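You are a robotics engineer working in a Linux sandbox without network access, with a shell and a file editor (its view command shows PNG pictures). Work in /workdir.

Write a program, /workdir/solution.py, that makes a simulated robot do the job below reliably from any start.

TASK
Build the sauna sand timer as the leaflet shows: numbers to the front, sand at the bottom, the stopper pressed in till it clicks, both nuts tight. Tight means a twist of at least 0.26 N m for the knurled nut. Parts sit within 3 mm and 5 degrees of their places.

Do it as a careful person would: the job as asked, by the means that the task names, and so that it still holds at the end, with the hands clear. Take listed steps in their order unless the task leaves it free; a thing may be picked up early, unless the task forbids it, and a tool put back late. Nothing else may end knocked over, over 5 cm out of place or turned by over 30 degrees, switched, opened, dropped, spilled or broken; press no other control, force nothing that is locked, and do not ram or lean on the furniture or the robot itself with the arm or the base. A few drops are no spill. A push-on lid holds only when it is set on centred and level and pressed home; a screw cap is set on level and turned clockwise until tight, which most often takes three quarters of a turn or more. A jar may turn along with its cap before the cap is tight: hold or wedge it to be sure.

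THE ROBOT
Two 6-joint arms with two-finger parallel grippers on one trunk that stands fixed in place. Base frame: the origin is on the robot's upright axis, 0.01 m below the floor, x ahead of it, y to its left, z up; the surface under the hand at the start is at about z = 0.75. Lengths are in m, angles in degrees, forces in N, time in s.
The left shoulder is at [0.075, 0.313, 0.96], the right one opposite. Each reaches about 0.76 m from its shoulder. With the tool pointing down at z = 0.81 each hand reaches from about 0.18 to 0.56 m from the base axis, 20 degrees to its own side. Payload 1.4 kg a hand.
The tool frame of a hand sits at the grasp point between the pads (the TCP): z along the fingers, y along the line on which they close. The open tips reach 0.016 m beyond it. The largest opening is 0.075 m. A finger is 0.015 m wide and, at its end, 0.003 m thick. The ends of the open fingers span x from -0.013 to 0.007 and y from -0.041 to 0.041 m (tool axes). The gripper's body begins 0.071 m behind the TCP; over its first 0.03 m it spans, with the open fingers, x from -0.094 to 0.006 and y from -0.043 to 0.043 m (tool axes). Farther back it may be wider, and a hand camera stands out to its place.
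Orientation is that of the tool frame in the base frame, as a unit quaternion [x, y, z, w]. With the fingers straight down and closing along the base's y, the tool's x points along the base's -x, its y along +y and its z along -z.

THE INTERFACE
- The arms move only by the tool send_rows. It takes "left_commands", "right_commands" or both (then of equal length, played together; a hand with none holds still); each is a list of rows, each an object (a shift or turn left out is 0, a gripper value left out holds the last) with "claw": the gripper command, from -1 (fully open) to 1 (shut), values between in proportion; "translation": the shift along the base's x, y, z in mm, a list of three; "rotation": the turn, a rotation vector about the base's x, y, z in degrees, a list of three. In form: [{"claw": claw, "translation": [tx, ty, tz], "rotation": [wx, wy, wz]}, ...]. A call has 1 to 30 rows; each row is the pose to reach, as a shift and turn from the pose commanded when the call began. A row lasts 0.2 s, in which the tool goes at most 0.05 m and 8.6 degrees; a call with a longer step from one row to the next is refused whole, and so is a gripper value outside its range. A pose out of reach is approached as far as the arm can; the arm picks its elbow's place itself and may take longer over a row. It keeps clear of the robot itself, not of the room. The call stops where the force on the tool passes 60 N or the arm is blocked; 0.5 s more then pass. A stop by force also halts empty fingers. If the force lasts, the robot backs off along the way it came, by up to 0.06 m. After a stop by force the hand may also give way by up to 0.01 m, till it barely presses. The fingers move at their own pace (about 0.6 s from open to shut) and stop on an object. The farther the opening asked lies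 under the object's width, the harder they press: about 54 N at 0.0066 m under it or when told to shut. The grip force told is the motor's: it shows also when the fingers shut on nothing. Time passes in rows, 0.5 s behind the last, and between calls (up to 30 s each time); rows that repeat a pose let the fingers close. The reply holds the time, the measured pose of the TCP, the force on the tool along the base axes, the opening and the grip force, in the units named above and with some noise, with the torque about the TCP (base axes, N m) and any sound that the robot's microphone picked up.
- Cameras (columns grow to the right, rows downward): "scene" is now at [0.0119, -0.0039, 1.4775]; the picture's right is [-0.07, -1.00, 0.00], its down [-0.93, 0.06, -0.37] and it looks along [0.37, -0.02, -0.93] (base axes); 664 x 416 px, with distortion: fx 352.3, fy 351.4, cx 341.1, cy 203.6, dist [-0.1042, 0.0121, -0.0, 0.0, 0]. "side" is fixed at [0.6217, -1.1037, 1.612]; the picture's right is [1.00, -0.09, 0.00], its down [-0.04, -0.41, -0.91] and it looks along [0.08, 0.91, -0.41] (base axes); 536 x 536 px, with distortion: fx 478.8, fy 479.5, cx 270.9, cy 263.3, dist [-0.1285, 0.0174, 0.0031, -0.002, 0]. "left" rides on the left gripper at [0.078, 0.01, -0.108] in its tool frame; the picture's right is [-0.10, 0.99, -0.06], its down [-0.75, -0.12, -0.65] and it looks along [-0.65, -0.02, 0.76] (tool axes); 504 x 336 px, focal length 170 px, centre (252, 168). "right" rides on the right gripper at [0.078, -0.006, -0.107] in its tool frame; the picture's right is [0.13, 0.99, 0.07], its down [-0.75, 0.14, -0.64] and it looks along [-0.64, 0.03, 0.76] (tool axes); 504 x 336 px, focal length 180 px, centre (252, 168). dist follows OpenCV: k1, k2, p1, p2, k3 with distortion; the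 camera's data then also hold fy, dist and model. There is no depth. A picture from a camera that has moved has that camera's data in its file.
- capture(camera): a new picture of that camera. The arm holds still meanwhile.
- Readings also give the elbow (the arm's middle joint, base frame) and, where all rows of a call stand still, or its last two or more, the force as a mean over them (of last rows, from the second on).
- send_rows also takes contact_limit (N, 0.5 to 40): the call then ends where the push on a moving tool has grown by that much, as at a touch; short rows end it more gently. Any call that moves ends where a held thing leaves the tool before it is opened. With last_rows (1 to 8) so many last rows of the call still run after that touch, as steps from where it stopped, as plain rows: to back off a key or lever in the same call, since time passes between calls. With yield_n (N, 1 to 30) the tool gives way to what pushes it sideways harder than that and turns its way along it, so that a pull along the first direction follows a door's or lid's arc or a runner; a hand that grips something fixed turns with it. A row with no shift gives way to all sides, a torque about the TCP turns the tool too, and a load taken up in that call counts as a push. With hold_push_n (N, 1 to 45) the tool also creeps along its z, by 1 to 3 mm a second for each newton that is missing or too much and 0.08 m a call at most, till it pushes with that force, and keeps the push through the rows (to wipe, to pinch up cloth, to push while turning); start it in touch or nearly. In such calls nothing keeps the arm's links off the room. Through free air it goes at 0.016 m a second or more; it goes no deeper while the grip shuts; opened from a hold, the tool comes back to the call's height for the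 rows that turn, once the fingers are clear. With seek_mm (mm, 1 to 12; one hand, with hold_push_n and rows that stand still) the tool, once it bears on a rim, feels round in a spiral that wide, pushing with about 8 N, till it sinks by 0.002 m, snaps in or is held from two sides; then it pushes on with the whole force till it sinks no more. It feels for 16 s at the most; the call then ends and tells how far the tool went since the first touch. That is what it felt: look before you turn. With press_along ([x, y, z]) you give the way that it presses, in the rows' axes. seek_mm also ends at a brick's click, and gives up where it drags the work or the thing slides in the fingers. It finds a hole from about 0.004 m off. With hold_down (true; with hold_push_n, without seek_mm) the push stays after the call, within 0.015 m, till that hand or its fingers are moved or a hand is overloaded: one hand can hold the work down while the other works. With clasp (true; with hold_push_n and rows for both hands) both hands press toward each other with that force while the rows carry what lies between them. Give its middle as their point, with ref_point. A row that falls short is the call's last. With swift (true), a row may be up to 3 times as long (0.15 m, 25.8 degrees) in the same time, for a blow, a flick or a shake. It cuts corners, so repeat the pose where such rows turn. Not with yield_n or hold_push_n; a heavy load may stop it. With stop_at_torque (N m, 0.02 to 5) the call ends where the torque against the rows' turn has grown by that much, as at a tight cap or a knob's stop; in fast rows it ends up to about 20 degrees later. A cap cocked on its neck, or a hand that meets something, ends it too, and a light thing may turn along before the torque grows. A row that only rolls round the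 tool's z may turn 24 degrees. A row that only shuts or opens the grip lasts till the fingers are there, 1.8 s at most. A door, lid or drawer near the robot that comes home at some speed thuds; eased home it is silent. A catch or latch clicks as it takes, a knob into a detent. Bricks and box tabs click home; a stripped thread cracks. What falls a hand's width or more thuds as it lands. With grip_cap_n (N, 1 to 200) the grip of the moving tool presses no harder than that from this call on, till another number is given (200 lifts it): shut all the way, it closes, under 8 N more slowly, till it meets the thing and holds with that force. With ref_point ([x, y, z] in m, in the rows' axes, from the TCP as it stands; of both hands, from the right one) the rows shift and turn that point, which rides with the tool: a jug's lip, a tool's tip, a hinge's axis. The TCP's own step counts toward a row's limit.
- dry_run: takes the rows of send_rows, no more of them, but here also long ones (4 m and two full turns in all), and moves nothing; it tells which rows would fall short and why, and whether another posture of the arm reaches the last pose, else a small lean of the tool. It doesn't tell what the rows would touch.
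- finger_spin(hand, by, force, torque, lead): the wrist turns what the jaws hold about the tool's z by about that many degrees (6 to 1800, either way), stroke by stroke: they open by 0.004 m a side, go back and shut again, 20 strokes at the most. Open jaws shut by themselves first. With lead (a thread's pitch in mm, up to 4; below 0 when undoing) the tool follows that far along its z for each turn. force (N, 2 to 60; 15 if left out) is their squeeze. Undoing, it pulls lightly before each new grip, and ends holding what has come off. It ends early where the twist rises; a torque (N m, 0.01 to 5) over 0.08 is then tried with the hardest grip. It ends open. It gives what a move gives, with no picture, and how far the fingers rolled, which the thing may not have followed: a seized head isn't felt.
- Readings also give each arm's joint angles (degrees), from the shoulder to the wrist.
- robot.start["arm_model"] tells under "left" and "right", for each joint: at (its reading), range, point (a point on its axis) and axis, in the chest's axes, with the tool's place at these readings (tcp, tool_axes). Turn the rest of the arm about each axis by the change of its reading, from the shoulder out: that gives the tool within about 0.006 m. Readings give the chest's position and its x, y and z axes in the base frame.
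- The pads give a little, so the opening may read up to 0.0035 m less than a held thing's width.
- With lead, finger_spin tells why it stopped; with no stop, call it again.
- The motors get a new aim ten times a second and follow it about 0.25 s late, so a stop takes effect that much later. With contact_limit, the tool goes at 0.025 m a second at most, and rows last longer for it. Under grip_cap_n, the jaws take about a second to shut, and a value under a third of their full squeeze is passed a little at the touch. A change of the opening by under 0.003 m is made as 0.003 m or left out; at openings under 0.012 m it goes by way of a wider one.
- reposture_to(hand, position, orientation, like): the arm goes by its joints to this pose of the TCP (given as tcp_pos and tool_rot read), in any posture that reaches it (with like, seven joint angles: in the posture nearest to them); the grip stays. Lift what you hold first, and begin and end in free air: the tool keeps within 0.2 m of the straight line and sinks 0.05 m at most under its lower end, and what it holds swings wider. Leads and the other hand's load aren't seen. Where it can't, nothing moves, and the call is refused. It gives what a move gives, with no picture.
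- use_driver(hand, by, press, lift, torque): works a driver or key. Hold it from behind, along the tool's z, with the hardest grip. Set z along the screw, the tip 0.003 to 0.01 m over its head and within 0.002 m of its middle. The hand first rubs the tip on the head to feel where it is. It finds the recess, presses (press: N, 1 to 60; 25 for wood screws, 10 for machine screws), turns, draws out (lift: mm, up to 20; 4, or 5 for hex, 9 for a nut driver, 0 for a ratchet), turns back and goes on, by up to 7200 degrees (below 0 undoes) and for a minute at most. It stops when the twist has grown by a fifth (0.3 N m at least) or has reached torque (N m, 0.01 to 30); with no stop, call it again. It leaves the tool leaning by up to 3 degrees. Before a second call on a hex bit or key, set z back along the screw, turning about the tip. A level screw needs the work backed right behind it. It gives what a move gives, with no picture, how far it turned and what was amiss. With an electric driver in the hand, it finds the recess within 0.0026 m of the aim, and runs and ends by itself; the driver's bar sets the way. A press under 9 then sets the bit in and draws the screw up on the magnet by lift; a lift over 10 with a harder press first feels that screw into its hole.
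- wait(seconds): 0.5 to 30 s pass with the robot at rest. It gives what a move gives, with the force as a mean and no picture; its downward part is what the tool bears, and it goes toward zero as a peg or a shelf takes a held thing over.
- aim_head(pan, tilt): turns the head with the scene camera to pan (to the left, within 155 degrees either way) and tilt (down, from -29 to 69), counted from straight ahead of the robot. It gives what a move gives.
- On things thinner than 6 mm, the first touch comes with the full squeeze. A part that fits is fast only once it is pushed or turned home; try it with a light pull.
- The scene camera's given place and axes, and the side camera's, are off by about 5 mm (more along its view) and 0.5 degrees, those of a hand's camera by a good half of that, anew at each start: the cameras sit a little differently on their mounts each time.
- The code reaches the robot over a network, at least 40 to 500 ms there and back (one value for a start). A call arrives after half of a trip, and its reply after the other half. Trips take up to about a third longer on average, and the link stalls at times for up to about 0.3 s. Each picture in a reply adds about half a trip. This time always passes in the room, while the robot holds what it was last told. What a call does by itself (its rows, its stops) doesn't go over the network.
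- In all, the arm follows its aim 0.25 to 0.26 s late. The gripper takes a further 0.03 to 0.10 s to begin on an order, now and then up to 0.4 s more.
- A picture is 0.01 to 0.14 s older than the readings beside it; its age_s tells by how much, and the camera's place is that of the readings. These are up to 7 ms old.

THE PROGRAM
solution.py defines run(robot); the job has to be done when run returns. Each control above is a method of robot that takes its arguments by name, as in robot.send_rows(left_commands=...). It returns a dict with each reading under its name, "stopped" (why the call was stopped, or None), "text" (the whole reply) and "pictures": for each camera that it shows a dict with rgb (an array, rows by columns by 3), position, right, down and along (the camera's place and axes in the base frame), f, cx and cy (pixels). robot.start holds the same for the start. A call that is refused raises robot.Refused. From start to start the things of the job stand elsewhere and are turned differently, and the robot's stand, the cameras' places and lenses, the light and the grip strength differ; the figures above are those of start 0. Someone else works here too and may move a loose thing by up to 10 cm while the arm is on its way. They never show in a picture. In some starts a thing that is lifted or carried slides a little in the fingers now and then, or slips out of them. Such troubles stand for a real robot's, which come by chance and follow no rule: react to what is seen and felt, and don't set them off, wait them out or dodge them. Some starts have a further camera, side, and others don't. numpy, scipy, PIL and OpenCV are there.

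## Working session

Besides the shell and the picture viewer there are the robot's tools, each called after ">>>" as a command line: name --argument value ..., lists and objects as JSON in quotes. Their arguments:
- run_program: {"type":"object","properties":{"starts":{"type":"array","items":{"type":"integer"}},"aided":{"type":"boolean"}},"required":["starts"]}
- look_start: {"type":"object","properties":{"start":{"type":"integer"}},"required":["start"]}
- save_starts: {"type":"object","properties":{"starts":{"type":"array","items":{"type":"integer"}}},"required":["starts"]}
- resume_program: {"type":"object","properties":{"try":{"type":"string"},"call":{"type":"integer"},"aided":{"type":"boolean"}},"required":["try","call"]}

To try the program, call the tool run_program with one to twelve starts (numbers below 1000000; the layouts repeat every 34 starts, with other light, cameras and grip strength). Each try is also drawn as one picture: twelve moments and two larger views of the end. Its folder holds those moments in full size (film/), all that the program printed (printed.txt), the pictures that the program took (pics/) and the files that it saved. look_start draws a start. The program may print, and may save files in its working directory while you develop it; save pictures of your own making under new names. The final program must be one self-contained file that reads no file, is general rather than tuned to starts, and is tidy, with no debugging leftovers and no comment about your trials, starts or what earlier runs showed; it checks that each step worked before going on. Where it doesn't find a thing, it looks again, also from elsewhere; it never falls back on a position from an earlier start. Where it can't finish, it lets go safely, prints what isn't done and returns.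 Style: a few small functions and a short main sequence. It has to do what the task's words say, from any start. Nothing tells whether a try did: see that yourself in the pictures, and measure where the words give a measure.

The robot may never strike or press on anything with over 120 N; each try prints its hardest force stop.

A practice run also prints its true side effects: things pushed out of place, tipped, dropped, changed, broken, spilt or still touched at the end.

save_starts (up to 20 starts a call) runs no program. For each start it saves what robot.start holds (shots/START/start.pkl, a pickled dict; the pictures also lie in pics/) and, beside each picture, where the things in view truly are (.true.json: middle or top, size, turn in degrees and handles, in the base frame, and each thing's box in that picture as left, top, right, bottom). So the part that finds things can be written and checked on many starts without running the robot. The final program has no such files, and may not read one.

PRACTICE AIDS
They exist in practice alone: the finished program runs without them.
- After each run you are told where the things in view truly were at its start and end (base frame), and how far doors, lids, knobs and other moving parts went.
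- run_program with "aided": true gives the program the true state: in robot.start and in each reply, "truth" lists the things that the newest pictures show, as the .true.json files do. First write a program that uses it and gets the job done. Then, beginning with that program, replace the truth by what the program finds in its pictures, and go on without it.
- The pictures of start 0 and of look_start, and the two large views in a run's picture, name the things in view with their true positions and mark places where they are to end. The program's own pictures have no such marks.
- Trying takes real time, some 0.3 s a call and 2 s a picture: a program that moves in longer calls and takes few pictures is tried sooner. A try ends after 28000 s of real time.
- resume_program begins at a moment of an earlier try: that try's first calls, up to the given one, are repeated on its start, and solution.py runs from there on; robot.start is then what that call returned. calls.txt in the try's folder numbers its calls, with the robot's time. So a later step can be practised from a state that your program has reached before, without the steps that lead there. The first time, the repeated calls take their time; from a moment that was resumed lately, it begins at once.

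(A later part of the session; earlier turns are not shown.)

```bash
cd /workdir; cat src/80_steps.py; cat dev/t_cover.py
```

```text
# ---------------------------------------------------------------- taking parts

SLIPS = [np.array([slide * MM, 0.5 * MM, slide * MM, 3 * DEG, 8 * DEG, 2 * DEG]) for slide in (4, 12)]
SKEW = doubt(0, 0, 0, 4)
GRASP_DOUBT = np.array([1 * MM, 0.7 * MM, 1 * MM, 0.7 * DEG, 1.0 * DEG, 0.7 * DEG])
IN_PLANE = np.array([1, 1, 1, 0.3, 1, 0.3])
LIFT, DIP, THIN = 40 * MM, 3 * MM, 6.5 * MM
GOLDEN_ANGLE = 137.5 * DEG
STEADYING, PULL = 3.0, 3.7
NUDGED = doubt(0.5, 0, 0, 0.4)
SETTLING = doubt(1, 5, 2, 1)
MAT_REGIONS = np.array([(x, y, 0) for x in (-0.26, 0, 0.26) for y in (-0.11, 0.09)])


def follow_shift(model, pictures, name, doubts):
    """Follows a part that shows clearly better a little off where it is thought to be. Says if it did."""
    trial = refit(model, pictures, name, doubts)
    before, after = (edge_lengths(m, pictures, name)[0] for m in (model, trial))
    say('sight', name, sighting(model, pictures, name), sighting(trial, pictures, name), before, after)
    distance = np.linalg.norm(carry(trial.values[name] - model.values[name], KIT[name].middle))
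    shifted = after > 1.15 * before + 1 + distance / (5 * MM) and is_seen(trial, pictures, name)
    if shifted:
        say('SHIFTED', name, (trial.values[name] - model.values[name])[:3, 3] / MM, turn_between(model.values[name], trial.values[name]) / DEG)
        model.adopt(trial)
    return shifted


def confirm(rig, pictures, name, doubts):
    """Says if the part is about where it is thought to be."""
    follow_shift(rig.model, pictures, name, doubts)
    return is_seen(rig.model, pictures, name)


def on_mat(model, name):
    """The point of the board under a part."""
    return model.where(name, "board")[:3, 3] * (1, 1, 0)


def bring_camera(rig, name, targets, along):
    """Brings a hand's camera to where it sees some points at a part along a line. Gives that hand."""
    score, T, hand = max(((*view_pose(rig.model, hand, name, targets, along), hand) for hand in HANDS), key=score_of)
    if not score:
        raise Trouble("no camera gets close enough")
    rig.travel(hand, T)
    return hand


def come_close(rig, name, along):
    points = KIT[name].cloud[::len(KIT[name].cloud) // 100]
    return bring_camera(rig, name, carry(rig.model.where(name), points * rig.model.size), along)


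def hiding_places(model, name):
    """Where a lost part may have come to rest: points over the board, each with its range, the likeliest first."""
    last, tops = model.where(name, "board")[:3, 3], {"base": BASE_TOP}
    if model.parents["crossbar"] == "base":
        tops["crossbar"] = 14
    places = [(near, 0.18) for near in (on_mat(model, name), *MAT_REGIONS)]
    if kind(name) in ("stopper", "washer", "nut"):
        places += [(carry(model.where(other, "board"), UP * top * MM * model.size), 0.07) for other, top in tops.items()]
    return sorted(places, key=lambda place: np.linalg.norm((place[0] - last) * (1, 1, 0.6)))


def search_for(rig, name, overview):
    """Looks for a part from either side: where it was last, and then all over."""
    model = rig.model
    for near, within in hiding_places(model, name):
        pictures, targets = [overview], carry(model.where("board"), near + grid(0.081, 0.081, 0.04))
        for side in (1, -1):
            with contextlib.suppress(Trouble):
                pictures += rig.look(bring_camera(rig, name, targets, np.array((0.6, side, -1.3))), unsure=[name])
                pictures[-1].over_board = inverse(model.where("board")) @ model.camera_frame(pictures[-1])[0]
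            rig.park(*HANDS)
        if locate(model, pictures, name, near, within):
            return
    raise Trouble(f"the {name} is nowhere to be seen")


def take_stock(rig, wanted):
    """Looks over the mat with the hands out of the way, and searches for loose parts that have left their spots."""
    model = rig.model
    rig.park(*HANDS)
    pictures = rig.look("scene")
    for name in PARTS:
        if name == wanted and (rig.after_mishap or is_gone(model, pictures, name)):
            search_for(rig, name, *pictures)
        elif model.parents[name] == "board" and is_gone(model, pictures, name):
            say('missing', name, sighting(model, pictures, name))
            locate(model, pictures, name, on_mat(model, name), 0.12)
    rig.after_mishap = False


def read_scale(rig):
    """Looks at a face of the scale from close by, to tell its front from its back and its top from its foot."""
    model = rig.model
    pictures = rig.look(come_close(rig, "scale", model.where("scale")[:3, 1]))
    if not confirm(rig, pictures, "scale", doubt(5, 0.5, 2, 8)):
        model.hang("scale", "board")
        raise Trouble("the scale is no longer there")
    say('marks', [len(o.uv) for o in model.outlines(pictures, ["ticks"])], len(model.ticks(pictures)))
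    for clear, axis in itertools.product((0.4, 0.13), (1, 2, 1, 2)):
        if model.ticks(pictures, clear=clear):
            return
        model.turn_round("scale", axis)
    if model.outlines(pictures, ["ticks"]):
        model.turn_round("scale", 2)


def squared_up(held, opening):
    """A thin wall, if it is pinched aslant, swings square with the pads as far as they close on it."""
    slant = Rotation.align_vectors([(0, 1, 0)], [held[:3, 1] * np.sign(held[1, 1])])[0].as_rotvec()
    swing = max(0.0, np.linalg.norm(slant) - np.interp(opening, (THIN, 13.3 * MM), (0, 38 * DEG)))
    return PINCH @ from_step(np.append(np.zeros(3), unit(slant) * swing)) @ inverse(PINCH) @ held


def look_in_hand(rig, name, cameras):
    """Sees how the held part lies in the fingers. Like pictures must not add up, so each look starts afresh.

    A scale that is pinched by its faces can shift only between the pads, and that hand's camera sees it edge on.
    """
    model, hand = rig.model, rig.model.parents[name]
    pictures = rig.look(*cameras, unsure=[name])
    if model.opening[hand] < EMPTY:
        raise Trouble(f"the {name} has slipped out")
    by_faces = name == "scale" and model.opening[hand] < THIN
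    freedom, telling = (IN_PLANE, pictures[1:]) if by_faces else (1, pictures)
    if by_faces or name == "crossbar":
        rig.grasp, model.values[name] = (squared_up(T, model.opening[hand]) for T in (rig.grasp, model.values[name]))
    step = np.zeros(len(model.spread))
    step[model.slots[name]] = to_step(inverse(rig.grasp) @ model.values[name])
    model.put(name, rig.grasp, SKEW * bool(name == "scale" and not by_faces and model.ticks(pictures[:1])), hand)
    model.unsettle(name, GRASP_DOUBT * freedom)
    model.fit(pictures, [name], step=step)
    say('held', (model.values[name] - rig.grasp)[:3, 3] / MM, turn_between(rig.grasp, model.values[name]) / DEG, 'at', (inverse(place_of(model, name)) @ model.where(name))[:3, 3] / MM)
    if any([follow_shift(model, telling, name, doubts * freedom ** 2) for doubts in SLIPS]):
        rig.grasp = model.values[name]
    elif is_gone(model, pictures, name):
        rig.holds_firmly = False


def clear_height(model, hand, T):
    """How far above T even shut fingers would be well clear of everything."""
    room, tips = Room(model, hand, ignore=HANDS), carry(T, FINGER_CLOUD)
    return next((h for h in np.arange(0.02, 0.12, 0.005) if room.tree.query(tips + h * UP)[0].min() > 0.018), 0.12)


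def take(rig, name):
    """Picks a part up, with a look at it before the fingers close and another once it is lifted."""
    model, grip = rig.model, choose_grip(rig.model, name)
    hand = grip.hand

    def goal(height):
        return lifted(model.where(name) @ grip.pose, height)

    def open_for(height):
        rig.open(hand, Room(model, hand).best_opening(goal(height), grip.width)[1])

    rig.park(OTHER[hand])
    open_for(0.008)
    rig.travel(hand, goal(clear_height(model, hand, goal(0))))
    for height in (0.008, 0):
        if not confirm(rig, rig.look(hand), name, doubt(5, 0.5, 0.5, 3)):
            raise Trouble(f"the {name} is no longer there")
        open_for(height)
        rig.settle(hand, PINCH, goal(height) @ PINCH, 1.3 * MM + height / 2, landing=3 * MM)
    rig.shut(hand, PARTS[name].squeeze)
    say('width', grip.width / MM, model.opening[hand] / MM, rig.reply[hand + '_finger_force'])
    if model.opening[hand] < EMPTY or abs(model.opening[hand] + 1 * MM - grip.width) > 4 * MM:
        raise Trouble(f"the fingers missed the {name}")
    rig.taken_from = model.where(name)
    model.hang(name, hand)
    rig.grasp, rig.took_firmly, rig.holds_firmly = model.values[name], grip.firm, grip.firm
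    if rig.rise(hand, LIFT) > 0.25 * LIFT and rig.rise(hand, LIFT) > 0.7 * LIFT:
        rig.slide(hand, rig.taken_from @ inverse(rig.grasp), 5 * MM)
        let_go(rig, name)
        raise Trouble(f"the {name} sticks")
    say('lifted', (model.where(name) - rig.taken_from)[:3, 3] / MM, turn_between(rig.taken_from, model.where(name)) / DEG, rig.force(hand))
    look_in_hand(rig, name, [hand])


# ---------------------------------------------------------------- putting parts down

def cover(rig, hand, name, works):
    """Sets a hand's fingertips on a washer, astride its rod, and holds it down."""
    model = rig.model

    def top():
        return carry(model.where(name), 2 * KIT[name].middle * model.size)

    T = covering_pose(model, hand, top(), works)
    rig.open(hand, ASTRIDE)
    rig.travel(hand, pose(top() + 0.03 * UP) @ T)
    for height in (0.016, 0):
        rig.look(hand, unsure=[FIRST_NUT])
        rig.settle(hand, TOE, pose(top() + height * UP) @ T @ TOE, 1.5 * MM + height / 10, landing=3 * MM)
    rig.guide(hand, [model.where(hand)] * 2, STEADYING)
    model.loosen("base", NUDGED)
    say('covered', ((model.where(hand) @ TOE)[:3, 3] - top()) / MM, rig.force(hand), T[:3, 2], model.opening[hand] / MM)


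def watch(rig, name, poses):
    """Brings the free hand's camera beside the held part's poses, if it can. Gives the cameras to look with."""
    model, hand = rig.model, rig.model.parents[name]
    works = [at @ inverse(model.values[name]) for at in poses]
    if name == FIRST_NUT:
        with contextlib.suppress(Trouble):
            cover(rig, OTHER[hand], FAR_WASHER, works)
            return [hand, OTHER[hand]]
    targets = carry(poses[-1], np.vstack([circle(12, z, sides=6) for z in (-8, 2, 8)]) * MM)
    along = np.cross(UP, (poses[-1] - works[-1] @ model.values[hand + " lens"])[:3, 3])
    score, T = view_pose(model, OTHER[hand], name, targets, along, works)
    say('view', score)
    if score:
        with contextlib.suppress(Trouble):
            rig.travel(OTHER[hand], T)
            return [hand, OTHER[hand]]
    rig.park(OTHER[hand])
    return [hand]


def lower(rig, name, goal):
    """Lowers the held part toward a pose, in growing steps, till it meets something. Gives the height left."""
    model, hand, held_back, stride = rig.model, rig.model.parents[name], 0, 3 * MM
    miss = (model.where(name) - goal)[:3, 3]
    while miss[2] > 1.2 * MM and held_back < (2 if rig.force(hand)[2] > TOUCH else 9) * MM:
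        drop = min(stride, max(2 * MM, miss[2]))
        rig.nudge(hand, -np.append(0.5 * miss[:2] * (drop > 10 * MM), drop))
        last, miss = miss, (model.where(name) - goal)[:3, 3]
        short = miss[2] - last[2] + drop
        held_back, stride = (0, min(3 * stride, 0.027)) if short < 0.4 * drop else (held_back + short, 3 * MM)
        say('   lower', miss / MM, (model.where(hand) - rig.command(hand))[2, 3] / MM, rig.force(hand))
    return miss[2]


def setback(rig, message):
    """The trouble of a part that won't go in. The same grip gets a second try, but no third."""
    rig.holds_firmly = not rig.after_mishap
    return Trouble(message)


def slides_home(rig, name, spin):
    """Lowers the held part, and eases it aside where it catches deep inside. Says if it got to its place."""
    model, hand, slack = rig.model, rig.model.parents[name], PARTS[name].slack * MM
    goal, depth = place_of(model, name, slack) @ spin, rim_height(model, name) - slack
    for angle in np.arange(8) * GOLDEN_ANGLE:
        left = lower(rig, name, goal)
        if left < 2 * MM or left > depth - 7 * MM:
            return left < 2 * MM
        say('STUCK', left / MM, rig.force(hand))
        aside = pose(4 * MM * turn(2, angle)[:3, 0])
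        rig.slide(hand, aside @ lifted(goal, left + SAG) @ inverse(model.values[name]), 4 * MM)
    rig.slide(hand, lifted(goal, depth + 2 * SAG) @ inverse(model.values[name]), 5 * MM)
    raise setback(rig, f"the {name} jams")


def start_thread(rig, name):
    """Turns the held nut a little on its rod. Says if it then holds against a light pull."""
    model, hand = rig.model, rig.model.parents[name]
    start, foot = model.where(hand), model.where(name)[:3, 3]
    turns = (swung(start, foot, FIRST_TURN * share) for share in eased(14))
    rig.guide(hand, [start, *itertools.takewhile(lambda T: ease(model, hand, T) > 0, turns)], STEADYING)
    rest = model.where(hand)
    say('turned', (inverse(place_of(model, name)) @ model.where(name))[:3, 3] / MM, rig.force(hand))
    for pull in np.arange(3, 8):
        rig.guide(hand, [rest] * 2, -pull)
        say('pull', pull, (model.where(hand) - rest)[:3, 3] / MM, rig.force(hand))
        if rig.force(hand)[2] < -PULL:
            break
        if (model.where(hand) - rest)[2, 3] > 0.004:
            return False
    rig.guide(hand, [rest] * 2, 0)
    return True


def goes_in(rig, name, spin, offset):
    """Brings the held part down once, a little off its place. Says if it went all the way in."""
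    model, hand, rim = rig.model, rig.model.parents[name], rim_height(rig.model, name)
    dip = 1.5 * MM if kind(name) == "nut" else DIP
    aim = pose(offset) @ place_of(model, name, rim - dip) @ spin
    rig.hop(hand, aim @ inverse(model.values[name]))
    say('tap', offset / MM, (model.where(name) - aim)[:3, 3] / MM + offset / MM, turn_between(aim, model.where(name)) / DEG, rig.force(hand))
    short = (model.where(name) - aim)[2, 3]
    if kind(name) == "nut":
        return (short < 4.5 * MM or rig.force(hand)[2] > TOUCH) and start_thread(rig, name)
    rests_on_rim = short > 0.65 * DIP and rig.force(hand)[2] > TOUCH
    return not rests_on_rim and slides_home(rig, name, spin)


def feel_in(rig, name, spin, cameras):
    """Looks at the held part just above its place, and tries spots ever farther round it till it goes in."""
    model, hand, rim = rig.model, rig.model.parents[name], rim_height(rig.model, name)
    angles, off_thread = itertools.count(0, GOLDEN_ANGLE), 7 * MM * (kind(name) == "nut")

    def look_at(height):
        rig.settle(hand, model.values[name], place_of(model, name, rim + off_thread + height) @ spin, height / 2)
        look_in_hand(rig, name, cameras)
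        if not rig.holds_firmly:
            raise Trouble(f"the {name} has turned in the fingers")

    look_at(0.01)
    for spread, height, twist in ((1, 4.5, 0), (1, 8, 0), (1.2, 6, 2), (1.3, 10, -2), (1.8, 5, 0)):
        look_at(height * MM)
        twisted = spin @ turn(2, twist * DEG * (name == "scale"))
        for distance in spread * model.parts[name].play * MM * np.sqrt(range(6)):
            if goes_in(rig, name, twisted, distance * turn(2, next(angles))[:3, 0]):
                return
        model.loosen("base", NUDGED)
    raise setback(rig, f"the {name} doesn't go in")


def let_go(rig, name):
    model, hand = rig.model, rig.model.parents[name]
    model.hang(name, "board")
    room, width = Room(model, hand), model.opening[hand]
    rig.open(hand, room.best_opening(model.where(hand), width)[1])
    rig.rise(hand, clear_height(model, hand, model.where(hand)))


def set_down(rig, name, landing=7 * MM):
    """Leaves the held part on the mat, or on what it meets up to `landing` above it."""
    model, hand, at = rig.model, rig.model.parents[name], choose_stopover(rig.model, name, rig.taken_from)
    spot = inverse(model.where("board")) @ at
    say('spot', spot[:3, 3] / MM, np.arctan2(spot[1, 0], spot[0, 0]) / DEG, spot[:3, 2])
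    rig.park(OTHER[hand])
    rig.travel(hand, lifted(at, 0.03) @ inverse(model.values[name]))
    room, T, opening = Room(model, hand), at @ inverse(model.values[name]), model.opening[hand] + SWEEP
    short = MM * sum(room.gap(lifted(T, height), opening) < 0 for height in np.arange(0, CANT_DROP, MM))
    for height in (0.01, 0):
        look_in_hand(rig, name, [hand, "scene"])
        rig.settle(hand, model.values[name], lifted(model.where("board") @ spot, short + height),
                   2 * MM + height / 4, landing)
    let_go(rig, name)
    model.put(name, spot, np.zeros(6), "board")
    model.unsettle(name, resting_doubt(name))
    if not confirm(rig, rig.look(hand), name, doubt(4, 0.2, 0.2, 4)):
        raise Trouble(f"the {name} did not stay standing")
    say('rests', model.values[name][:3, 3] / MM, model.values[name][:2, 2] / DEG)


def insert(rig, name, spin):
    """Puts the held part in its place, lets go, and sees that it stays there."""
    model, hand, rim = rig.model, rig.model.parents[name], rim_height(rig.model, name)
    rig.park(OTHER[hand])
    rig.travel(hand, way_in(model, name)[1] @ spin @ inverse(model.values[name]))
    cameras = watch(rig, name, [way_in(model, name)[0] @ spin, place_of(model, name, rim) @ spin])
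    feel_in(rig, name, spin, cameras)
    let_go(rig, name)
    if name == FIRST_NUT:
        rig.rise(OTHER[hand], 0.03)
    bearer = model.parts[name].bearer
    place = inverse(model.where(bearer)) @ place_of(model, name, rim if kind(name) == "nut" else 0) @ spin
    model.put(name, place, doubt(0.5, 1.5, 0.7, 0.3), bearer)
    model.loosen("base", NUDGED)
    seen = (confirm(rig, rig.look(*cameras), name, SETTLING)
            or confirm(rig, rig.look(come_close(rig, name, model.where("base")[:3, 1])), name, SETTLING))
    say('placed', seen, model.values[name][:3, 3] / MM / model.size, model.values[name][:2, 2] / DEG, 'base', model.values['base'][:3, 3] / MM)
    if not seen or not is_in_place(model, name):
        model.hang(name, "board")
        raise Trouble(f"the {name} is not in its place")


def put_up_prop(rig):
    """Puts a spindle on its peg, if the scale will need something firm to lean on."""
    model = rig.model
    if is_pegged(model) or direct_grip(model, "scale").score >= GOOD_ENOUGH:
        return
    model.parts[PROP] = ON_PEG
    if direct_grip(model, PROP).score > 0.1:
        fit(rig, PROP, None)
        model.hang(PROP, "board")
    model.parts[PROP] = PARTS[PROP]


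def mount(rig, name):
    """Puts a part in its place, by way of the mat if one grip won't do."""
    model, bearer = rig.model, rig.model.parts[name].bearer
    for _ in range(5):
        if model.parents[name] == "board":
            take_stock(rig, name)
            if name == "scale":
                read_scale(rig)
        if model.parents[name] == bearer or model.parents[name] == "board" and is_in_place(model, name):
            return model.hang(name, bearer)
        if model.parents[name] == "board":
            if name == "scale":
                put_up_prop(rig)
            take(rig, name)
        score, spin = best_spin(model, name, way_in(model, name))
        say('spin', score)
        if score > 0.05 and rig.holds_firmly:
            return insert(rig, name, spin)
        # If it can't be set down either, this grip gets another try.
        rig.holds_firmly = rig.took_firmly
        set_down(rig, name)
    raise Trouble(f"no grip brings the {name} to its place")


from t_plan import *
lib.say=lambda *a:0
out=[]
for i in range(34):
    m=truth_model(i); n='nut 1'
    for k in list(PARTS)[:8]: m.put(k,pose(np.array(PARTS[k].place)*MM*m.size),doubt(1,1,1,1),'base')
    s=f'{i}:'
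    for leg in range(3):
        g=choose_grip(m,n); s+=f'{g.hand[0]}{g.score*100:.0f}/{pit(g.pose)} '
        m.put(n,inverse(g.pose),np.zeros(6),g.hand); m.opening[g.hand]=g.width
        sc,spin=best_spin(m,n,way_in(m,n))
        if sc>.05: break
        at=inverse(m.where('board'))@choose_stopover(m,n,np.eye(4)); m.put(n,at,np.zeros(6),'board')
    m.joints[g.hand]=m.joints_for(g.hand,way_in(m,n)[1]@spin@g.pose)[0]
    works=[at@spin@g.pose for at in (way_in(m,n)[0],place_of(m,n,rim_height(m,n)))]
    top=carry(m.where('washer 2'),UP*.004)
    try: T=covering_pose(m,OTHER[g.hand],top,works); s+=f'cover {pit(T)} yaw {np.arctan2(T[1,2],T[0,2])/DEG:.0f} ease {ease(m,OTHER[g.hand],pose(top)@T):.1f}'
    except Trouble: s+='NONE'
    out.append(s)
print(' | '.join(out))
```

```bash
cd /workdir; cat src/60_room.py; cat src/65_rig.py; cat src/00_head.py
```

```text
# ---------------------------------------------------------------- reach and room

ARM_RADIUS = 0.05
HANDS_APART = 0.03
OFF_CHEST = 0.35
SAG = 0.006
PLAYS = (0.016, 0.008, 0.024)


def ease(model, hand, T):
    """From 0 at the edge of the arm's reach to 1 well inside it; below 0 out of reach."""
    joints, spare = model.joints_for(hand, T)
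    slack = np.minimum(joints - JOINT_LOW, JOINT_HIGH - joints) - np.array([4, 4, 4, 4, 15, 4]) * DEG
    return min(1.0, (spare - 0.006) / 0.04, slack.min() / (12 * DEG))


def trust(model, hand, T):
    """1 for a pose unlike those at which things went wrong, and about half as much for each that it is like."""
    steps = [to_step(inverse(bad) @ T) / doubt(40, 40, 20, 20) for bad in model.mishaps[hand]]
    return np.prod([1 - 0.5 * np.exp(-0.5 * step @ step) for step in steps])


def hand_pieces(opening):
    return [(PALM, np.eye(4)), (CAMERA, np.eye(4))] + [(FINGER[s], pose((0, s * opening / 2, 0))) for s in (1, -1)]


def bones(model, hand, T):
    """Points along the middle of the forearm and wrist."""
    elbow, forearm_end, wrist = arm_frames(hand, model.joints_for(hand, T)[0])[1][2:5]
    return np.vstack([np.linspace(elbow, forearm_end, 9), np.linspace(forearm_end, wrist, 4)])


def route(model, hand, T, height, back=0.0):
    """A way through the joints to a pose, that rises to a height, draws back and eases round its corners."""
    def drawn_back(at, distance):
        return pose(distance * unit((arm_root(hand) - carry(at, -WRIST_TO_TCP)) * (1, 1, 0))) @ at

    def joints(at):
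        lacking = max(0.0, 0.006 - model.joints_for(hand, at)[1])
        return model.joints_for(hand, drawn_back(at, 1.5 * lacking))[0].clip(JOINT_LOW + 3 * DEG, JOINT_HIGH - 3 * DEG)

    def raised(at):
        rise = max(0, height - at[2, 3])
        return pose((np.clip(OFF_CHEST - at[0, 3], 0, rise / 2), 0, rise)) @ at

    start, path = model.where(hand), []
    up, over = raised(start), raised(T)
    stops = [start, up, drawn_back(up, back), drawn_back(over, back), over, T]
    for leg, (A, B) in enumerate(zip(stops, stops[1:])):
        a, b = joints(A), joints(B)
        length = max(np.linalg.norm((B - A)[:3, 3]) / 0.03, np.abs(b - a).max() / (7 * DEG))
        shares = eased(int(length + 2 * min(1, length) + 0.99))
        path += [a + share * (b - a) if leg == 2 else joints(between(A, B, share)) for share in shares]
    return path or [joints(T)]


class Room:
    """All that a hand could run into, as points."""

    def __init__(self, model, hand, ignore=()):
        self.model, self.hand, self.floor = model, hand, model.where("board")[2, 3] - 1 * MM
        names = [n for n in KIT if n in model.values and n not in ignore and model.parents[n] != hand]
        clouds = [carry(model.where(n), KIT[n].cloud * model.size) for n in names]
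        self.points = np.vstack([*clouds, carry(model.where("board"), LEAFLET.cloud), CHEST.cloud])
        self.padding, self.tree = np.zeros(len(self.points)), KDTree(self.points)
        if OTHER[hand] not in ignore:
            self.add_hand(model.where(OTHER[hand]), model.opening[OTHER[hand]])

    def add_hand(self, T, opening):
        skin = bones(self.model, OTHER[self.hand], T)[:, None] + np.vstack([np.eye(3), -np.eye(3)]) * ARM_RADIUS
        self.points = np.vstack([self.points, *skin, *(carry(T @ at, s.cloud) for s, at in hand_pieces(opening))])
        self.padding = np.append(self.padding, np.full(len(self.points) - len(self.padding), HANDS_APART))
        self.tree = KDTree(self.points)

    def gap(self, T, opening, load=None):
        """The room round the hand at this pose, up to 30 mm. A load is a part's name and its pose in the hand."""
        points = carry(inverse(T), self.points)
        distances, nearest = self.tree.query(bones(self.model, self.hand, T), distance_upper_bound=0.12)
        gap = min(0.03, (distances - self.padding.take(nearest, mode="clip")).min() - ARM_RADIUS)
        for shape, at in hand_pieces(opening):
            spare = 0.0 if shape in FINGER.values() else 0.006
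            local = points - at[:3, 3]
            near = beyond(shape.bounds, local) - self.padding < gap + spare
            gap = min(gap, carry(T @ at, shape.corners)[:, 2].min() - self.floor - spare,
                      (shape.gaps(local[near]) - self.padding[near]).min(initial=1) - spare)
        if load:
            local = carry(inverse(load[1]), points) / self.model.size
            gap = min(gap, beyond(KIT[load[0]].bounds, local).min(),
                      carry(T @ load[1], KIT[load[0]].cloud)[:, 2].min() - self.floor)
        return gap

    def best_opening(self, T, width):
        """The most room that fingers can have which are open round some width, and their opening for it."""
        best = (-1.0, width)
        for opening in np.minimum(np.add(PLAYS, width), FULL_OPENING):
            best = max(best, (self.gap(T, opening), opening))
            if not -0.01 < best[0] < 0.007:
                break
        return best

    def way_to(self, T, load=None):
        """The shortest way to a pose that keeps well clear of everything, or else clearest; None if there is none."""
        model, hand = self.model, self.hand

        def gap(at):
            return self.gap(lifted(at, -SAG), model.opening[hand], load)

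        def crowding(path, limit):
            total = 0.0
            for joints in np.linspace([model.joints[hand]] + path[:-1], path, 3, endpoint=False).reshape(-1, 6)[::-1]:
                at = model.hand_at(hand, joints)
                free = gap(at)
                wanted = min(0.022, *(least + 0.3 * np.linalg.norm(at[:3, 3] - end) for end, least in ends))
                total += max(0.0, wanted - free)
                if total >= limit or free < min(0.006, *(least for _, least in ends)):
                    return np.inf
            return total

        if self.gap(T, model.opening[hand], load) < -0.003:
            return None
        ends, best = [(end[:3, 3], gap(end) - 0.003) for end in (model.where(hand), T)], (np.inf, None)
        for back, height in itertools.product((0, 0.08), self.floor + np.arange(0.05, 0.4, 0.04)):
            path = route(model, hand, T, height, back)
            best = min(best, (crowding(path, best[0]), path), key=score_of)
            if best[0] < 0.003:
                break
        return best[1]


# ---------------------------------------------------------------- moving and looking

EMPTY = 0.0015
TOUCH, RESTING = 2.0, 3.2
STIFFNESS = np.array([80, 78, 80, 14, 10, 10])
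FRICTION = np.array([0.22, 0.7, 0.62, 0.7, 0.45, 0.4]) * DEG
SWERVE = np.array([-0.7, -0.3, 0, 0, -1.5, -1.5]) * DEG
# Row by row: the share of a hop's height and of its swerve that is left.
HOP = ((1, 1), (1, 1), (1, 0.55), (0.95, 0.22), (0.7, 0.05), (0.47, 0), (0.3, 0), (0.16, 0), (0.06, 0), (0, 0), (0, 0))
HOP_HEIGHT = 0.012
PARKED = {hand: tool_pose((0.3, 0.53 * SIDE[hand], 1.0), 30 * SIDE[hand] * DEG, 70 * DEG) for hand in HANDS}


def line(A, B, step):
    """Poses from A to B, without A, a step or four degrees apart."""
    length = max(np.linalg.norm((B - A)[:3, 3]) / step, np.linalg.norm(turn_between(A, B)) / (4 * DEG))
    return [between(A, B, share) for share in np.linspace(0, 1, int(length) + 2)[1:]]


class Rig:
    """The robot together with the model. All poses are true ones, not the readings."""

    def __init__(self, robot):
        self.robot, self.model, self.told = robot, Model(), {}
        self.parked, self.trim = set(), dict.fromkeys(HANDS, 0)
        self.grasp = self.taken_from = None
        self.took_firmly = self.holds_firmly = self.heard_click = self.after_mishap = False
        self.take_in(robot.start)
        self.aim = dict(self.told)

    def take_in(self, reply):
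        self.reply = reply
        self.heard_click |= bool(re.search("heard:.*(snap|click)", reply["text"]))
        for hand in HANDS:
            axes = Rotation.from_quat(reply[hand + "_tool_rot"]).as_matrix()
            self.told[hand] = pose(reply[hand + "_tcp_pos"], axes)
            self.model.read(hand, self.told[hand], reply[hand + "_gripper_width"])

    def call(self, control, **arguments):
        try:
            self.take_in(control(**arguments))
        except self.robot.Refused as refusal:
            raise Trouble(f"a move was refused: {refusal}") from refusal

    def force(self, hand):
        return np.array(self.reply[hand + "_ft_force"])

    def twist(self, hand, name):
        """The torque with which a part resists being turned clockwise."""
        lever = (self.model.where(hand) - self.model.where(name))[:3, 3]
        return self.reply[hand + "_ft_torque"][2] + np.cross(lever, self.force(hand))[2]

    def leaning(self, hand, joints, tip):
        """How far each joint has to be told to go on for a point of the hand to press straight down with 1 N."""
        T, points, axes = arm_frames(hand, joints + self.model.joint_errors(hand))
        return -np.cross(axes, (T @ tip)[:3, 3] - points) @ self.model.root_error(hand)[2, :3] / STIFFNESS

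    def load(self, hand):
        """The part in a hand and its pose there, if any."""
        return next(((n, self.model.values[n]) for n in KIT if self.model.parents.get(n) == hand), None)

    def picture(self, camera):
        picture = Picture(camera, self.robot.capture(camera=camera)["pictures"][camera])
        if camera in HANDS and camera + " lens" not in self.model.values:
            self.model.put(camera + " lens", inverse(self.told[camera]) @ picture.told_pose,
                           doubt(2.5, 3.5, 0.35, 0.35), camera)
        return picture

    def look(self, *cameras, unsure=()):
        self.take_in(self.robot.wait(seconds=0.5))
        pictures = [self.picture(camera) for camera in cameras]
        for picture in pictures:
            align(self.model, picture, unsure)
        return pictures

    def send(self, hand, aims, claw=None, **options):
        """Sends poses as rows, with more rows between those that lie too far apart, and then works the fingers."""
        poses = []
        for A, B in zip([self.aim[hand]] + aims, aims):
            count = int(max(np.linalg.norm((B - A)[:3, 3]) / 0.048, np.linalg.norm(turn_between(A, B)) / (8.2 * DEG)))
            poses += [between(A, B, share) for share in np.linspace(0, 1, count + 2)[1:]]
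        poses = [pose(T[:3, 3].round(4), T[:3, :3]) for T in poses]
        for first in range(0, len(poses), 20):
            chunk, start = poses[first:first + 20], self.aim[hand]
            rows = [{"translation": ((T - start)[:3, 3] / MM).tolist(),
                     "rotation": (turn_between(start, T) / DEG).tolist()} for T in chunk]
            if claw is not None:
                rows.append({**rows[-1], "claw": claw})
            self.call(self.robot.send_rows, **{hand + "_commands": rows}, **options)
            self.aim[hand] = chunk[-1]
            if self.reply["stopped"]:
                self.aim[hand] = self.told[hand]
                raise Trouble(self.reply["stopped"])
            if "out of reach" in self.reply["text"]:
                self.stay(hand)
                raise Trouble(f"the {hand} hand fell short")

    def stay(self, hand):
        """Tells a hand to be where it is, so that rows count from a known pose again."""
        self.aim[hand] = self.told[hand]
        self.call(self.robot.reposture_to, hand=hand, position=self.reply[hand + "_tcp_pos"],
                  orientation=self.reply[hand + "_tool_rot"], like=self.reply[hand + "_joint angles"])

    def drive(self, hand, path, **options):
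        self.parked.discard(hand)
        self.send(hand, [arm_frames(hand, joints)[0] for joints in path], **options)

    def reaches(self, hand, T, margin=1.5):
        """Whether a pose leaves the arm so many millimetres of its length and so many degrees in each joint."""
        joints, spare = self.model.joints_for(hand, T)
        return spare > margin * MM and np.minimum(joints - JOINT_LOW, JOINT_HIGH - joints).min() > margin * DEG

    def follow(self, hand, poses, **options):
        if not all(self.reaches(hand, T) for T in poses):
            raise Trouble(f"the {hand} hand can't reach there")
        self.drive(hand, [self.model.joints_for(hand, T)[0] for T in poses], **options)

    def guide(self, hand, poses, push, **options):
        """Leads the hand through poses in spite of its friction, while it presses straight down by some newtons."""
        path = np.array([self.model.joints_for(hand, T)[0] for T in poses])
        path += FRICTION * np.tanh(np.diff(path, axis=0, prepend=path[:1]) / (0.2 * DEG))
        self.follow(hand, [self.model.hand_at(hand, q + push * self.leaning(hand, q, PINCH)) for q in path], **options)

    def command(self, hand):
        """Where the hand would be if it had no friction and touched nothing."""
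        return self.model.hand_at(hand, joint_angles(hand, self.aim[hand])[0])

    def slide(self, hand, T, step=0.01):
        self.follow(hand, line(self.command(hand), T, step))

    def rise(self, hand, height):
        """Goes straight up by so much, or as far as the arm reaches. Gives how far short of that it was held."""
        start = self.model.where(hand)
        way = (lifted(start, height * share) for share in eased(3 + int(height / 0.006)))
        way = [start, *itertools.takewhile(lambda T: self.reaches(hand, T, 2.5), way)]
        self.guide(hand, way, -0.5)
        return (way[-1] - self.model.where(hand))[2, 3]

    def nudge(self, hand, shift):
        start, shares = self.command(hand), np.linspace(0, 1, 2 + int(np.sqrt(np.linalg.norm(shift) / (0.7 * MM))))
        self.follow(hand, [pose(shift * np.sin(share * np.pi / 2)) @ start for share in shares[1:]])

    def hop(self, hand, T):
        """Comes down on a pose with each joint from a set side, so that friction stops it by a known amount short."""
        model = self.model
        model.backlash[hand] = np.sign(SWERVE) * BACKLASH
        low, high = (model.joints_for(hand, lifted(T, height))[0] for height in (0, HOP_HEIGHT))
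        friction = np.sign(high - low + SWERVE) * FRICTION
        end = low - friction + self.trim[hand]
        path = [end + height * (high - low) + swerve * (SWERVE + 2.3 * friction) for height, swerve in HOP]
        if model.where(hand)[2, 3] < T[2, 3] + HOP_HEIGHT / 2:
            path.insert(0, model.joints[hand] + (high - low) / 2 + friction)
        self.follow(hand, [model.hand_at(hand, joints) for joints in path])
        model.backlash[hand] = np.sign(SWERVE) * BACKLASH

    def settle(self, hand, tip, goal, within, landing=0.0):
        """Brings a frame that rides with the hand to a pose, and learns how far off the joints stop.

        It also does if the hand comes to rest on something, up to `landing` above that pose.
        """
        model, T, short = self.model, goal @ inverse(tip), 0.0
        for leeway in np.linspace(1, 2.2, 7):
            self.hop(hand, lifted(T, short))
            miss, push = (model.where(hand) @ tip - goal)[:3, 3], self.force(hand)[2]
            short = np.clip(miss[2], short, landing) if push > RESTING else short
            error = model.joints_for(hand, lifted(T, short))[0] - model.joints[hand]
            self.trim[hand] = self.trim[hand] + error * (0.6 if np.any(self.trim[hand]) else 0.9)
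            say('   settle', miss / MM, short / MM, push, self.trim[hand] / DEG)
            if np.all(np.abs(miss - short * UP) < within * leeway):
                return
            if np.abs(self.trim[hand]).max() > 3 * DEG or push > 2 * RESTING and miss[2] - short > 3 * MM:
                break
        raise Trouble(f"the {hand} hand is held back")

    def travel(self, hand, T):
        path = Room(self.model, hand).way_to(T, self.load(hand))
        if not path:
            raise Trouble(f"the {hand} hand has no clear way")
        self.trim[hand] = 0
        self.drive(hand, path)

    def park(self, *hands):
        for hand in hands:
            if hand not in self.parked:
                self.travel(hand, PARKED[hand])
                self.parked.add(hand)

    def open(self, hand, opening):
        if abs(opening - self.model.opening[hand]) > 3 * MM:
            self.send(hand, [self.told[hand]], claw=max(-1.0, 1 - 2 * opening / FULL_OPENING))

    def shut(self, hand, squeeze):
        self.send(hand, [self.told[hand]], claw=1.0, grip_cap_n=squeeze)


"""Builds the sauna sand timer: scale, glass, spindles, crossbar, stopper, washers, nuts.

The arms' readings are some degrees off, so the program keeps a model of the kit and of
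these errors, and fits it to the edges in every picture. Each part is looked at before it
is taken, in the hand above its place, and again after it is let go.
"""
import contextlib
import copy
import itertools
import re
from collections import namedtuple
from functools import cached_property
from operator import itemgetter

import cv2
import numpy as np
from scipy.spatial import ConvexHull, KDTree
from scipy.spatial.transform import Rotation

MM = 1e-3
DEG = np.pi / 180
UP = np.array([0.0, 0.0, 1.0])
HANDS = ("left", "right")
SIDE = {"left": 1, "right": -1}
OTHER = {"left": "right", "right": "left"}
score_of = itemgetter(0)


class Trouble(Exception):
    """A step did not work out."""


# ---------------------------------------------------------------- poses

def unit(v):
    return v / np.maximum(np.linalg.norm(v, axis=-1, keepdims=True), 1e-12)


def pose(at=(0, 0, 0), axes=None):
    T = np.eye(4)
    T[:3, 3] = at
    if axes is not None:
        T[:3, :3] = axes
    return T


def turn(axis, angle):
    """The pose that turns about the x (0), y (1) or z (2) axis."""
    T = np.eye(4)
    i, j = (axis + 1) % 3, (axis + 2) % 3
    T[i, i] = T[j, j] = np.cos(angle)
    T[j, i] = np.sin(angle)
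    T[i, j] = -T[j, i]
    return T


def inverse(T):
    return pose(-T[:3, :3].T @ T[:3, 3], T[:3, :3].T)


def carry(T, points):
    return np.asarray(points) @ T[:3, :3].T + T[:3, 3]


def lifted(T, height):
    return pose(UP * height) @ T


def from_step(step):
    return pose(step[:3], Rotation.from_rotvec(step[3:]).as_matrix())


def to_step(T):
    return np.append(T[:3, 3], Rotation.from_matrix(T[:3, :3]).as_rotvec())


def turn_between(A, B):
    """The rotation vector, in the outer frame, that takes A's axes to B's."""
    return Rotation.from_matrix(B[:3, :3] @ A[:3, :3].T).as_rotvec()


def between(A, B, share):
    axes = Rotation.from_rotvec(turn_between(A, B) * share).as_matrix() @ A[:3, :3]
    return pose(A[:3, 3] + share * (B[:3, 3] - A[:3, 3]), axes)


def eased(count):
    """Shares of a way that begins and ends slowly."""
    return (1 - np.cos(np.linspace(0, np.pi, count + 1)[1:])) / 2


def swung(T, point, angle):
    """The pose turned clockwise about the upright through a point."""
    return pose(point) @ turn(2, -angle) @ pose(-point) @ T


def tool_pose(at, yaw, pitch):
    """A tool that points along the yaw and `pitch` below level, its fingers side by side."""
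    return pose(at) @ turn(2, yaw) @ turn(1, np.pi / 2 + pitch)
```

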